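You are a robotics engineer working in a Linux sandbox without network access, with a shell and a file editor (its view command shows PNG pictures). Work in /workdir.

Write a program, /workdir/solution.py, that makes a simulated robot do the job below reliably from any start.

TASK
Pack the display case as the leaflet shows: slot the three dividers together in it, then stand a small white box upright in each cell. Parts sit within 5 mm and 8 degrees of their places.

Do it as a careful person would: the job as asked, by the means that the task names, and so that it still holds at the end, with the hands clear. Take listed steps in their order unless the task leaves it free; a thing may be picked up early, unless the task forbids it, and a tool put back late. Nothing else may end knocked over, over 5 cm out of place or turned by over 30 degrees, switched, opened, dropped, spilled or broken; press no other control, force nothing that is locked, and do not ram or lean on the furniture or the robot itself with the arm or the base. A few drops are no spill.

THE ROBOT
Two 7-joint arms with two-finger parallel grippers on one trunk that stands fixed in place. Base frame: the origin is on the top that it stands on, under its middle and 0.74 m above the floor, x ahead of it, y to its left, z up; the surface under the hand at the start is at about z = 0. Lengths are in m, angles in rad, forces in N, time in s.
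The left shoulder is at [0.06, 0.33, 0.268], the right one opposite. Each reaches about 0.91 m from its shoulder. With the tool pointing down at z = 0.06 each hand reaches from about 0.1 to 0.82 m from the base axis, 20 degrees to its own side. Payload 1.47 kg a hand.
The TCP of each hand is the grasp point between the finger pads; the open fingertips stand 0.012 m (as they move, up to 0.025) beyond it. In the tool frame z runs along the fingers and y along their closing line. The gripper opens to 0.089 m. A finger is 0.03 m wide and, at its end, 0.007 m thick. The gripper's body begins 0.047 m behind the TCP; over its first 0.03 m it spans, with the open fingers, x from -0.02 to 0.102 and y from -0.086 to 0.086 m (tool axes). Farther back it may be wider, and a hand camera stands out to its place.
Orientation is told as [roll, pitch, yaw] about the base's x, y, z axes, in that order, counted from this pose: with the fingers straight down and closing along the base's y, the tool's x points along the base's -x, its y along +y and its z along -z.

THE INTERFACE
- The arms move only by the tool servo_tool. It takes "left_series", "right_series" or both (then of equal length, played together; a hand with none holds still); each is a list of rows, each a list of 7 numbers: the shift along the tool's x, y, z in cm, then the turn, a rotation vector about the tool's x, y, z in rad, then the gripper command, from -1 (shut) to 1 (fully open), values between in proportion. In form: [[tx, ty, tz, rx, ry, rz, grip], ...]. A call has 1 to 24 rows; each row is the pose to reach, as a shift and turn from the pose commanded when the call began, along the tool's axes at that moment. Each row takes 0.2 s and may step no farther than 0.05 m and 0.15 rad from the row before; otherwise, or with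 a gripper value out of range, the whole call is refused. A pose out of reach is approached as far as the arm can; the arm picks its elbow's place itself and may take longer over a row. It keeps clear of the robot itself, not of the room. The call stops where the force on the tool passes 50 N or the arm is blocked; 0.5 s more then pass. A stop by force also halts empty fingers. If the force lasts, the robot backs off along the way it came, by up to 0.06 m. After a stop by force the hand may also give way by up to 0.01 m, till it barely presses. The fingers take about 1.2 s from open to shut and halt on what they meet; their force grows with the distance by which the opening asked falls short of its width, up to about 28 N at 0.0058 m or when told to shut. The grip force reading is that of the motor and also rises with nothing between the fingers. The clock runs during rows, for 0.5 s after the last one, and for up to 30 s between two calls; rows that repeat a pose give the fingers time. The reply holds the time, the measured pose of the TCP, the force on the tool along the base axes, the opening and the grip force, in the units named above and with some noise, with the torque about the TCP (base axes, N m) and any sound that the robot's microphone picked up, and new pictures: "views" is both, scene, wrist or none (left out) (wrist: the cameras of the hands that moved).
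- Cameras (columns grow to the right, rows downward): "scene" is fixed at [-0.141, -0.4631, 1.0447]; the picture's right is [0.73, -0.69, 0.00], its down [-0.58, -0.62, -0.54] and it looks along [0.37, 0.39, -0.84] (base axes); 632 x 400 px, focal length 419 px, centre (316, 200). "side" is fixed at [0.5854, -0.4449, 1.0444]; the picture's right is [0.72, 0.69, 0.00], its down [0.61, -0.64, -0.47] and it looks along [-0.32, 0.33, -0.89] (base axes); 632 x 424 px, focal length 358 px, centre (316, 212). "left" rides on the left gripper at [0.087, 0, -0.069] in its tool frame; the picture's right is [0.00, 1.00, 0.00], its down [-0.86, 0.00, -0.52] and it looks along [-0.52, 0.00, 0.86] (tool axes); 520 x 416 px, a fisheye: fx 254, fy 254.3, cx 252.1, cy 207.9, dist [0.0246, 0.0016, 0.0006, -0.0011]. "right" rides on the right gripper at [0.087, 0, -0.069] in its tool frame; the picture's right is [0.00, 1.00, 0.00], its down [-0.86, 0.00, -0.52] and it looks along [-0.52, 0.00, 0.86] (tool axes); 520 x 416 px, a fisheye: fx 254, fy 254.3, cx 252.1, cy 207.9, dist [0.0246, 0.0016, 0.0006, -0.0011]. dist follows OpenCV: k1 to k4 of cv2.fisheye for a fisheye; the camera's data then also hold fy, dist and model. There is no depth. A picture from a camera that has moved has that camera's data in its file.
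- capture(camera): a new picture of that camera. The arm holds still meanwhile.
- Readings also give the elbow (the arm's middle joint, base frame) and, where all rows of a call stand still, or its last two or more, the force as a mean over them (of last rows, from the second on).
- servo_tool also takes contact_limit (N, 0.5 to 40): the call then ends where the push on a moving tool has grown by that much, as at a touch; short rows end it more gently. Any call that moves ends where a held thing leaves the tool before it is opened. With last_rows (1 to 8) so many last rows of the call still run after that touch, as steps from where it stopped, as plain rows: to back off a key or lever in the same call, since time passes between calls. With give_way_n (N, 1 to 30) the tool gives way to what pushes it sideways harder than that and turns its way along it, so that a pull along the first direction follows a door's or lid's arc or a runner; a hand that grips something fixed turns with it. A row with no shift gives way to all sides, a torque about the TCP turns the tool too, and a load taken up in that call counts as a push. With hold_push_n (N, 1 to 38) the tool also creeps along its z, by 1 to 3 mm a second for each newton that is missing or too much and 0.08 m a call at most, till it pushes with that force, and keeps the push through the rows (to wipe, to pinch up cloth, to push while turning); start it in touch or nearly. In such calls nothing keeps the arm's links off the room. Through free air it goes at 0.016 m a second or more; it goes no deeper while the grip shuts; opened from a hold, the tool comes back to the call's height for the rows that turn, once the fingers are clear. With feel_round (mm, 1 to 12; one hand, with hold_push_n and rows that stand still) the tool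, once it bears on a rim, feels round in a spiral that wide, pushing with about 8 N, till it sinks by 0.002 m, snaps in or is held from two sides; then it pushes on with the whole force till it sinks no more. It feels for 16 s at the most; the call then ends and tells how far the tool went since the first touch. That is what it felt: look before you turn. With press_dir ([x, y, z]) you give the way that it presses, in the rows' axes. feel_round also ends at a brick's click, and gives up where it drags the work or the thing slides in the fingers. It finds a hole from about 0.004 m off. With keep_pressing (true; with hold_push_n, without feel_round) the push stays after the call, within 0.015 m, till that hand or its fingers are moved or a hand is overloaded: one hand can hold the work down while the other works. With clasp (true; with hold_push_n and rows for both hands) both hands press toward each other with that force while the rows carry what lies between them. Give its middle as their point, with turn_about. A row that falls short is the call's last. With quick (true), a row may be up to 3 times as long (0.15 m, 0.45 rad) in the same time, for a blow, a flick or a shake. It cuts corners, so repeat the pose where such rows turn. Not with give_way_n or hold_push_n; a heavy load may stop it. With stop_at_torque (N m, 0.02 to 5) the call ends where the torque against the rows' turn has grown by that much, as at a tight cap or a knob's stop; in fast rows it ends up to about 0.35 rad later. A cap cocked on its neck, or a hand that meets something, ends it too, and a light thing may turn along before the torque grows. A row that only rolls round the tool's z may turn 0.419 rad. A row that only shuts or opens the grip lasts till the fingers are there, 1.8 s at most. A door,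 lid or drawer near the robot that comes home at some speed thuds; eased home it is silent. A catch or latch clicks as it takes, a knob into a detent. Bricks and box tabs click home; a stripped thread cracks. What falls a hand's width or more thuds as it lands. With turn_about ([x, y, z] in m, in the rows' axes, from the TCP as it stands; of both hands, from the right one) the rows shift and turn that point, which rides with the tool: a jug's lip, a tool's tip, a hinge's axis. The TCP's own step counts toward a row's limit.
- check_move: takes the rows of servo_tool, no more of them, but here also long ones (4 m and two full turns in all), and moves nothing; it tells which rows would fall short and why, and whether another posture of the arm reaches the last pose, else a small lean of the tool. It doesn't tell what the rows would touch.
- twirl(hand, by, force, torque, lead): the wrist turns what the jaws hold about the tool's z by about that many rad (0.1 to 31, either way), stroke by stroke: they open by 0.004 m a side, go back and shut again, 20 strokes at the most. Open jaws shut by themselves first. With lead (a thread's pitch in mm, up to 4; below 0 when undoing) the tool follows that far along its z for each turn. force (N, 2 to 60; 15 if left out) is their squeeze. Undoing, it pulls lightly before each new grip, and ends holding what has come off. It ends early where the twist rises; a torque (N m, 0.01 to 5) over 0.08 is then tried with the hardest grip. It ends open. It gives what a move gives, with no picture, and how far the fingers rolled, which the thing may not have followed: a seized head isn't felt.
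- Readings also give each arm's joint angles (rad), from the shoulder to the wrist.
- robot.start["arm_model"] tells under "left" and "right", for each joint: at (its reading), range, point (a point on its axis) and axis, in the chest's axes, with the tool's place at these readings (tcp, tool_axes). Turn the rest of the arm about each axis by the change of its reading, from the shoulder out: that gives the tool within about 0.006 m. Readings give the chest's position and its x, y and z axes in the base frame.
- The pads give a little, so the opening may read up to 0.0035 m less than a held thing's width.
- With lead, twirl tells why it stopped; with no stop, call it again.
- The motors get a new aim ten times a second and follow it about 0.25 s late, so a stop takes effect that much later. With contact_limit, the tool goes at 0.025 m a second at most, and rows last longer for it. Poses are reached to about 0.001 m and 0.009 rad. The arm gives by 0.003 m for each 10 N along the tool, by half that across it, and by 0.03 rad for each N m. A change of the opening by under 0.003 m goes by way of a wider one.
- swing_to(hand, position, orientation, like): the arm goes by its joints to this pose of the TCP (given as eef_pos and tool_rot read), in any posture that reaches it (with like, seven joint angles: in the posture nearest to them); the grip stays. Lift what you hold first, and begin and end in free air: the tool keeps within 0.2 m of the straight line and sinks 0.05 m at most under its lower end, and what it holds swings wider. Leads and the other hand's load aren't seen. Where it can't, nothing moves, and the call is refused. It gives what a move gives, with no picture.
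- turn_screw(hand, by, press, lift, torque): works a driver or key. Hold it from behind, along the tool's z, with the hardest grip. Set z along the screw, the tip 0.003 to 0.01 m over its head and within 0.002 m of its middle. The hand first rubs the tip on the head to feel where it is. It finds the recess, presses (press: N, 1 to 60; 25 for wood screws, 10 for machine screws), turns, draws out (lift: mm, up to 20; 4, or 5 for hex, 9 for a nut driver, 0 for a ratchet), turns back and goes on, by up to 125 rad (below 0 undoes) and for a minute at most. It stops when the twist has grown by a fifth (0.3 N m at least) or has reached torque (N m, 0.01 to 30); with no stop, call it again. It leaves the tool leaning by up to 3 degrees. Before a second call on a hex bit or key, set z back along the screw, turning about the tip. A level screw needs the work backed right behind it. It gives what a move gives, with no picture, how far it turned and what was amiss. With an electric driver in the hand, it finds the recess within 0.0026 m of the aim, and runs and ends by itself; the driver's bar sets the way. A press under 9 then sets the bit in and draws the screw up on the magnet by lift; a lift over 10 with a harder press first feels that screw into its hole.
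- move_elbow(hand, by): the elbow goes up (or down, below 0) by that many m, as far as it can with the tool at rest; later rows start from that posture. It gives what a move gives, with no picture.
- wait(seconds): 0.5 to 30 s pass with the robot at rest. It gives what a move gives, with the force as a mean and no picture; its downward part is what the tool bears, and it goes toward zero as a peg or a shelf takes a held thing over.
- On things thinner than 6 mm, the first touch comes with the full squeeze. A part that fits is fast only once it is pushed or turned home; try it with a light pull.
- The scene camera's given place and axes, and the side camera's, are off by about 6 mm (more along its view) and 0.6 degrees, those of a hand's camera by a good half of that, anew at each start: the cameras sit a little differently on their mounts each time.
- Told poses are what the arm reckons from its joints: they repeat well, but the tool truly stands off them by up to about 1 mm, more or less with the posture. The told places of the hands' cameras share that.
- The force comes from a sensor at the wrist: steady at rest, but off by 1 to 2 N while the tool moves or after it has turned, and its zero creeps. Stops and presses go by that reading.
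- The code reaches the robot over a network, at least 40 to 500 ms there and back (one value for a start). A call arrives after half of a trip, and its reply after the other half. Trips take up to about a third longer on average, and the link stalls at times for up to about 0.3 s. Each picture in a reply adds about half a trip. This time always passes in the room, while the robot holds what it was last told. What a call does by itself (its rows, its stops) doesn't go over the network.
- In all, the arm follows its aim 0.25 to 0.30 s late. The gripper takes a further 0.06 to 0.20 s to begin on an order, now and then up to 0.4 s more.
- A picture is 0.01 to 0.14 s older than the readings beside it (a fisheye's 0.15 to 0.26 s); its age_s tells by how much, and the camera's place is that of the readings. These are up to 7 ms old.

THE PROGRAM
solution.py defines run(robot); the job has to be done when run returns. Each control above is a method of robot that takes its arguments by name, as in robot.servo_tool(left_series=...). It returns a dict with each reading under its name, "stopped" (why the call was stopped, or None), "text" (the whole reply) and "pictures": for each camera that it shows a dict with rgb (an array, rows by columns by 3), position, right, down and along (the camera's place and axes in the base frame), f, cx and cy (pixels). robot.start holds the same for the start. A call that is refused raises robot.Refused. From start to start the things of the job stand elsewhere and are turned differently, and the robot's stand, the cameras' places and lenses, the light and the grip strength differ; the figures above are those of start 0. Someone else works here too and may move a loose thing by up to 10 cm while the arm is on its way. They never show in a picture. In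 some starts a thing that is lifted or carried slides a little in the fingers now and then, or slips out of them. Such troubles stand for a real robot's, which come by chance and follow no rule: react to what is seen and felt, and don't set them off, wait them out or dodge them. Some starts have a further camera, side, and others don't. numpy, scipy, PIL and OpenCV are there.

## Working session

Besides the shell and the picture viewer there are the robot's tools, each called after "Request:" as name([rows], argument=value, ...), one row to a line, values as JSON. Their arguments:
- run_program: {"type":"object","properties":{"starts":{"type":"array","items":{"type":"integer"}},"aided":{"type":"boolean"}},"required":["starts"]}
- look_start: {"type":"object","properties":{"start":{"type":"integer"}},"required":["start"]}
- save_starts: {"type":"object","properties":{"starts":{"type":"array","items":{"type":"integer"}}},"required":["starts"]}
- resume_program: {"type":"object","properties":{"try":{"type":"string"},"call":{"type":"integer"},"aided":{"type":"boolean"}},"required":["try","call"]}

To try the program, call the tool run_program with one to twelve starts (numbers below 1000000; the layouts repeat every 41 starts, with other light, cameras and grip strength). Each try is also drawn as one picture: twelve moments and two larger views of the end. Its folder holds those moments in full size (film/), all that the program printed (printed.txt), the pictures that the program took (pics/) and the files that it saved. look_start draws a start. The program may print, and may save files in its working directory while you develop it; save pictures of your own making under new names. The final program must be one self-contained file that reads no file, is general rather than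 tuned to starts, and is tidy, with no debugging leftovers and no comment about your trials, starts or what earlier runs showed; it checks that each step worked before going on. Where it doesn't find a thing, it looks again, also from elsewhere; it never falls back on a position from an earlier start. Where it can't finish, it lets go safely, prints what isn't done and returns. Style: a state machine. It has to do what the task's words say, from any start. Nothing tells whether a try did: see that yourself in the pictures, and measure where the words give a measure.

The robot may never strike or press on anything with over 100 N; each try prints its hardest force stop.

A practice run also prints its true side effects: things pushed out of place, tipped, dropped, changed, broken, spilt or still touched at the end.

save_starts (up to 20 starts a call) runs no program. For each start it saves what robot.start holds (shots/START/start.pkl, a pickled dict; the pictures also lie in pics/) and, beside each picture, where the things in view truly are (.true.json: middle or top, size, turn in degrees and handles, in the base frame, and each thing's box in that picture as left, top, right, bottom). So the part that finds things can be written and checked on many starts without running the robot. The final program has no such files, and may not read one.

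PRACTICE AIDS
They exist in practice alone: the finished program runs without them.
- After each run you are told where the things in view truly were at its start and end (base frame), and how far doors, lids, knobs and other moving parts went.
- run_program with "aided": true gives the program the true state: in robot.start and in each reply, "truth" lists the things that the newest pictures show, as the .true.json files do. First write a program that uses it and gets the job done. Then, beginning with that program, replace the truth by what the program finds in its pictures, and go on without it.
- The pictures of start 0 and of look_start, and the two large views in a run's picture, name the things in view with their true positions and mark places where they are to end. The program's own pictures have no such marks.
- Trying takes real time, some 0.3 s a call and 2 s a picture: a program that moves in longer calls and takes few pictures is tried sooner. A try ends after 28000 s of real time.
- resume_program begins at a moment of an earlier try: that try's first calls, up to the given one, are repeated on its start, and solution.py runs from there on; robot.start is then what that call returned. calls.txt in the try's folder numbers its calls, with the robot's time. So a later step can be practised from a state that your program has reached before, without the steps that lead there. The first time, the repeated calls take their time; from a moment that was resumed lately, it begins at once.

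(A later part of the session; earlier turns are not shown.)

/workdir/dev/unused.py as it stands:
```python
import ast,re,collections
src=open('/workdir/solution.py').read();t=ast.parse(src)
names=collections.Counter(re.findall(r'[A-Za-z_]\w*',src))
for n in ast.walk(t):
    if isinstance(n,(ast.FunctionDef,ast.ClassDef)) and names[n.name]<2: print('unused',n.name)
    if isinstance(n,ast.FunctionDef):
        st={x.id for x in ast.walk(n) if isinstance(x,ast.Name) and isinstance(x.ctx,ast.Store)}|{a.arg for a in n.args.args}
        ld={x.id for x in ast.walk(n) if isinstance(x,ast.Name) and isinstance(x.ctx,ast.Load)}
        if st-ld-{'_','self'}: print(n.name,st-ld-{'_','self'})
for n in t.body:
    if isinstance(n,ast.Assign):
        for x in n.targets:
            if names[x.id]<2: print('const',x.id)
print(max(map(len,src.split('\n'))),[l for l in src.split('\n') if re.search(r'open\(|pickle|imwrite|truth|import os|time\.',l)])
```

```bash
cd /workdir; python - <<'E'
import cv2,glob,numpy as np
ims=[]
for d in sorted(glob.glob('runs/053_*')):
    c=cv2.imread(sorted(glob.glob(d+'/pics/*.png'),key=lambda p:int(p.split('/')[-1].split('_')[0]))[-1])[10:350,90:430].copy()
    cv2.putText(c,d[-3:],(5,20),0,.7,(0,255,255),2);ims.append(c)
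cv2.imwrite('v/end053.png',np.vstack([np.hstack(ims[k:k+4]) for k in(0,4,8)]))
E
cmp solution.py dev/bak12/solution_052.py && cmp solution.py runs/053_start206/solution.py && echo "final file = tested file"; python dev/unused.py; grep -n "print(" solution.py; grep -c -i thud runs/05[23]_*/calls.txt | grep -v ":0"
```

```text
final file = tested file
stand_likeness {'_half'}
132 []
1869:                print(f"Setback: {setback}")
2160:            print(f"No hand can get at the fallen {part.kind}.")
2343:            print(f"Setback: {setback}")
2345:        print("Not in place: " + ", ".join(undone) + "." if undone else "The case is packed.")
```

View /workdir/v/end053.png

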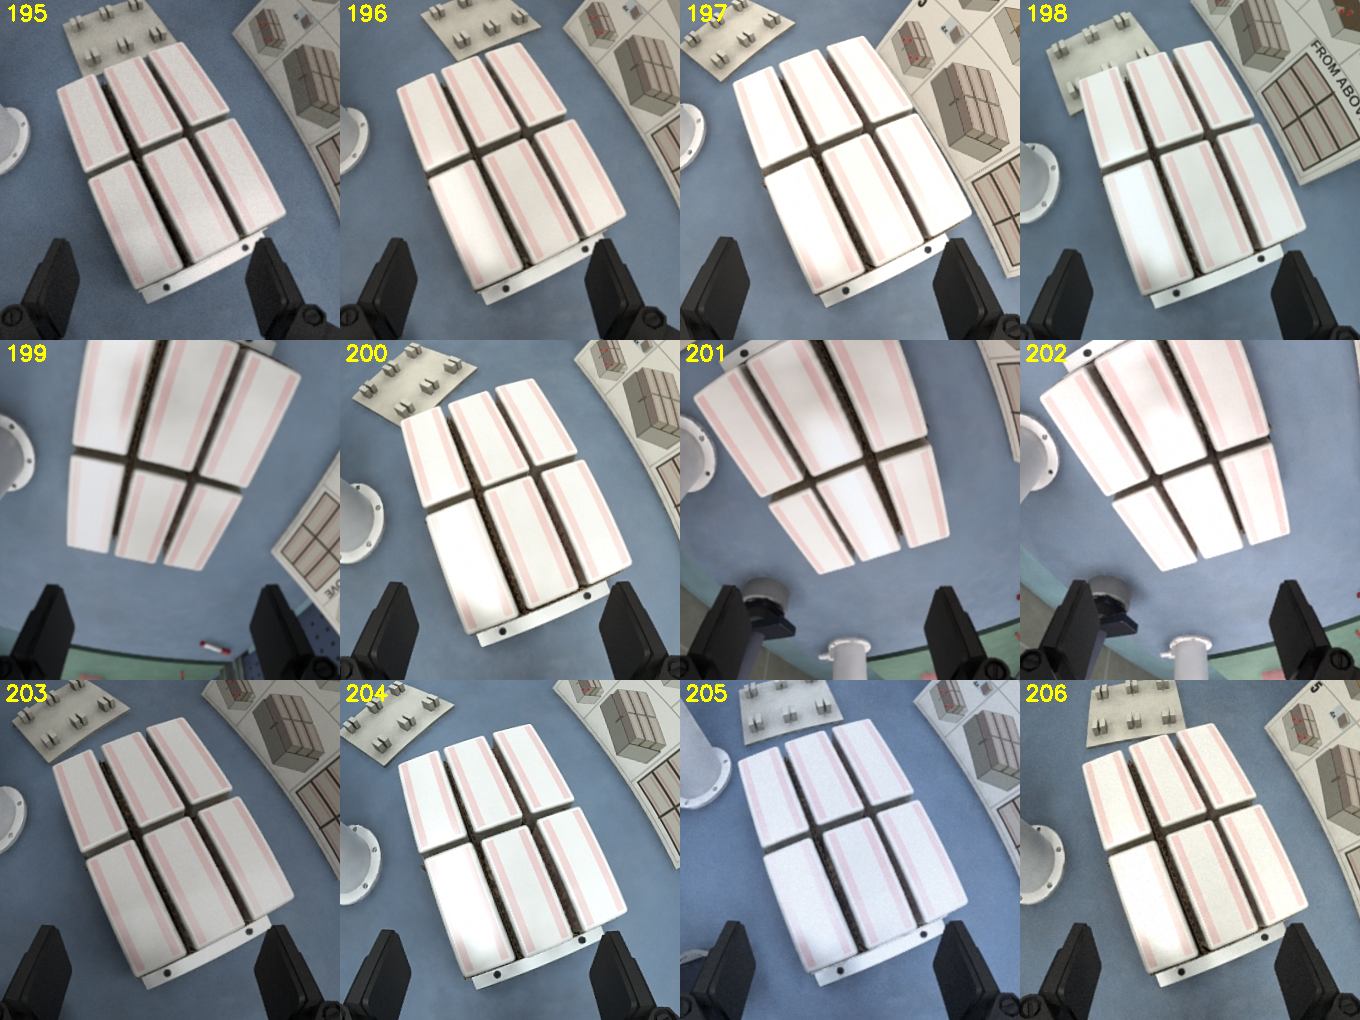

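View /workdir/runs/053_start204/film.png

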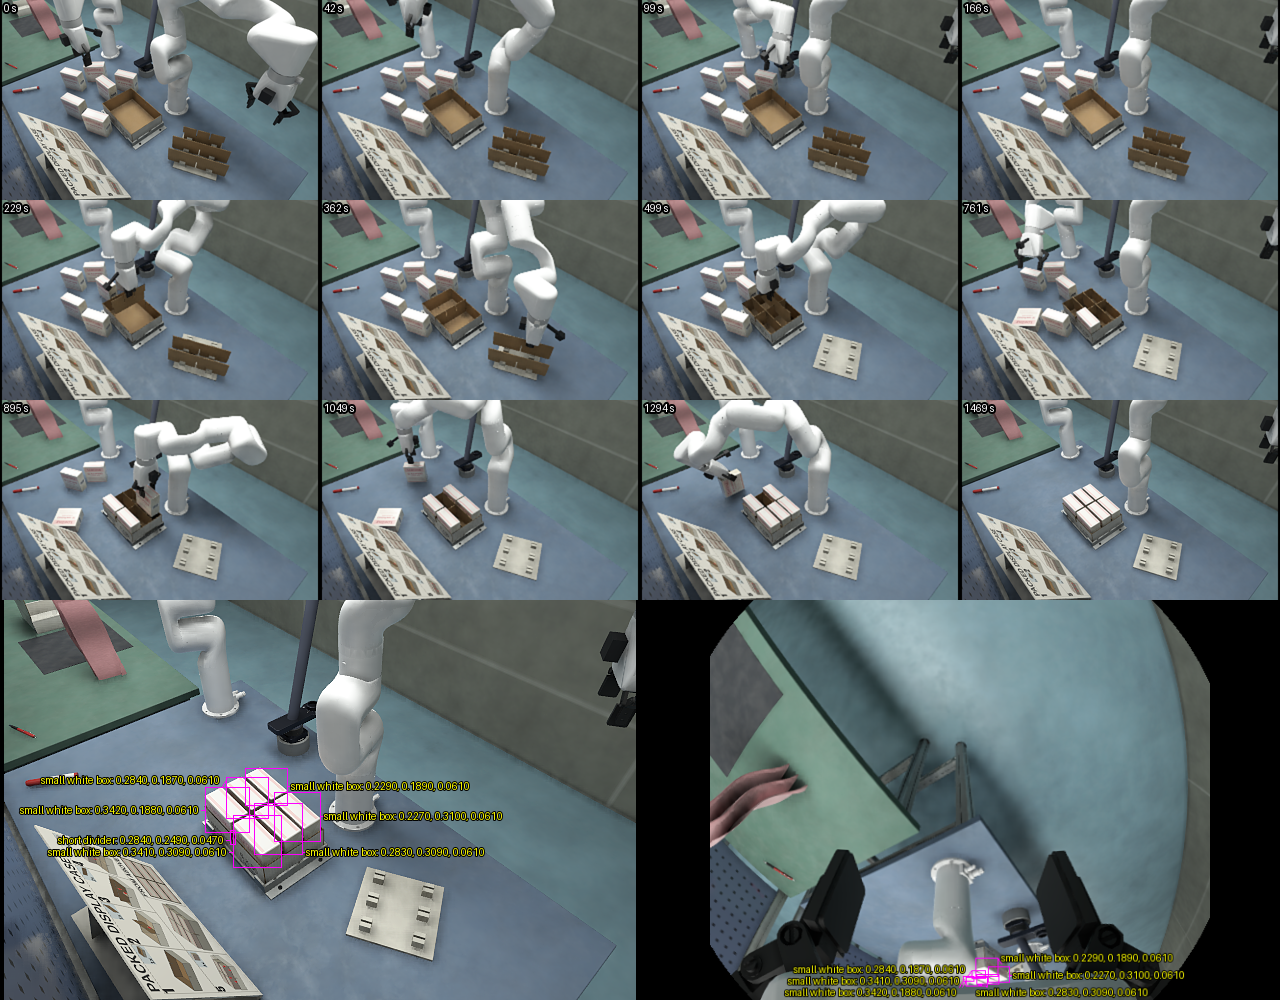

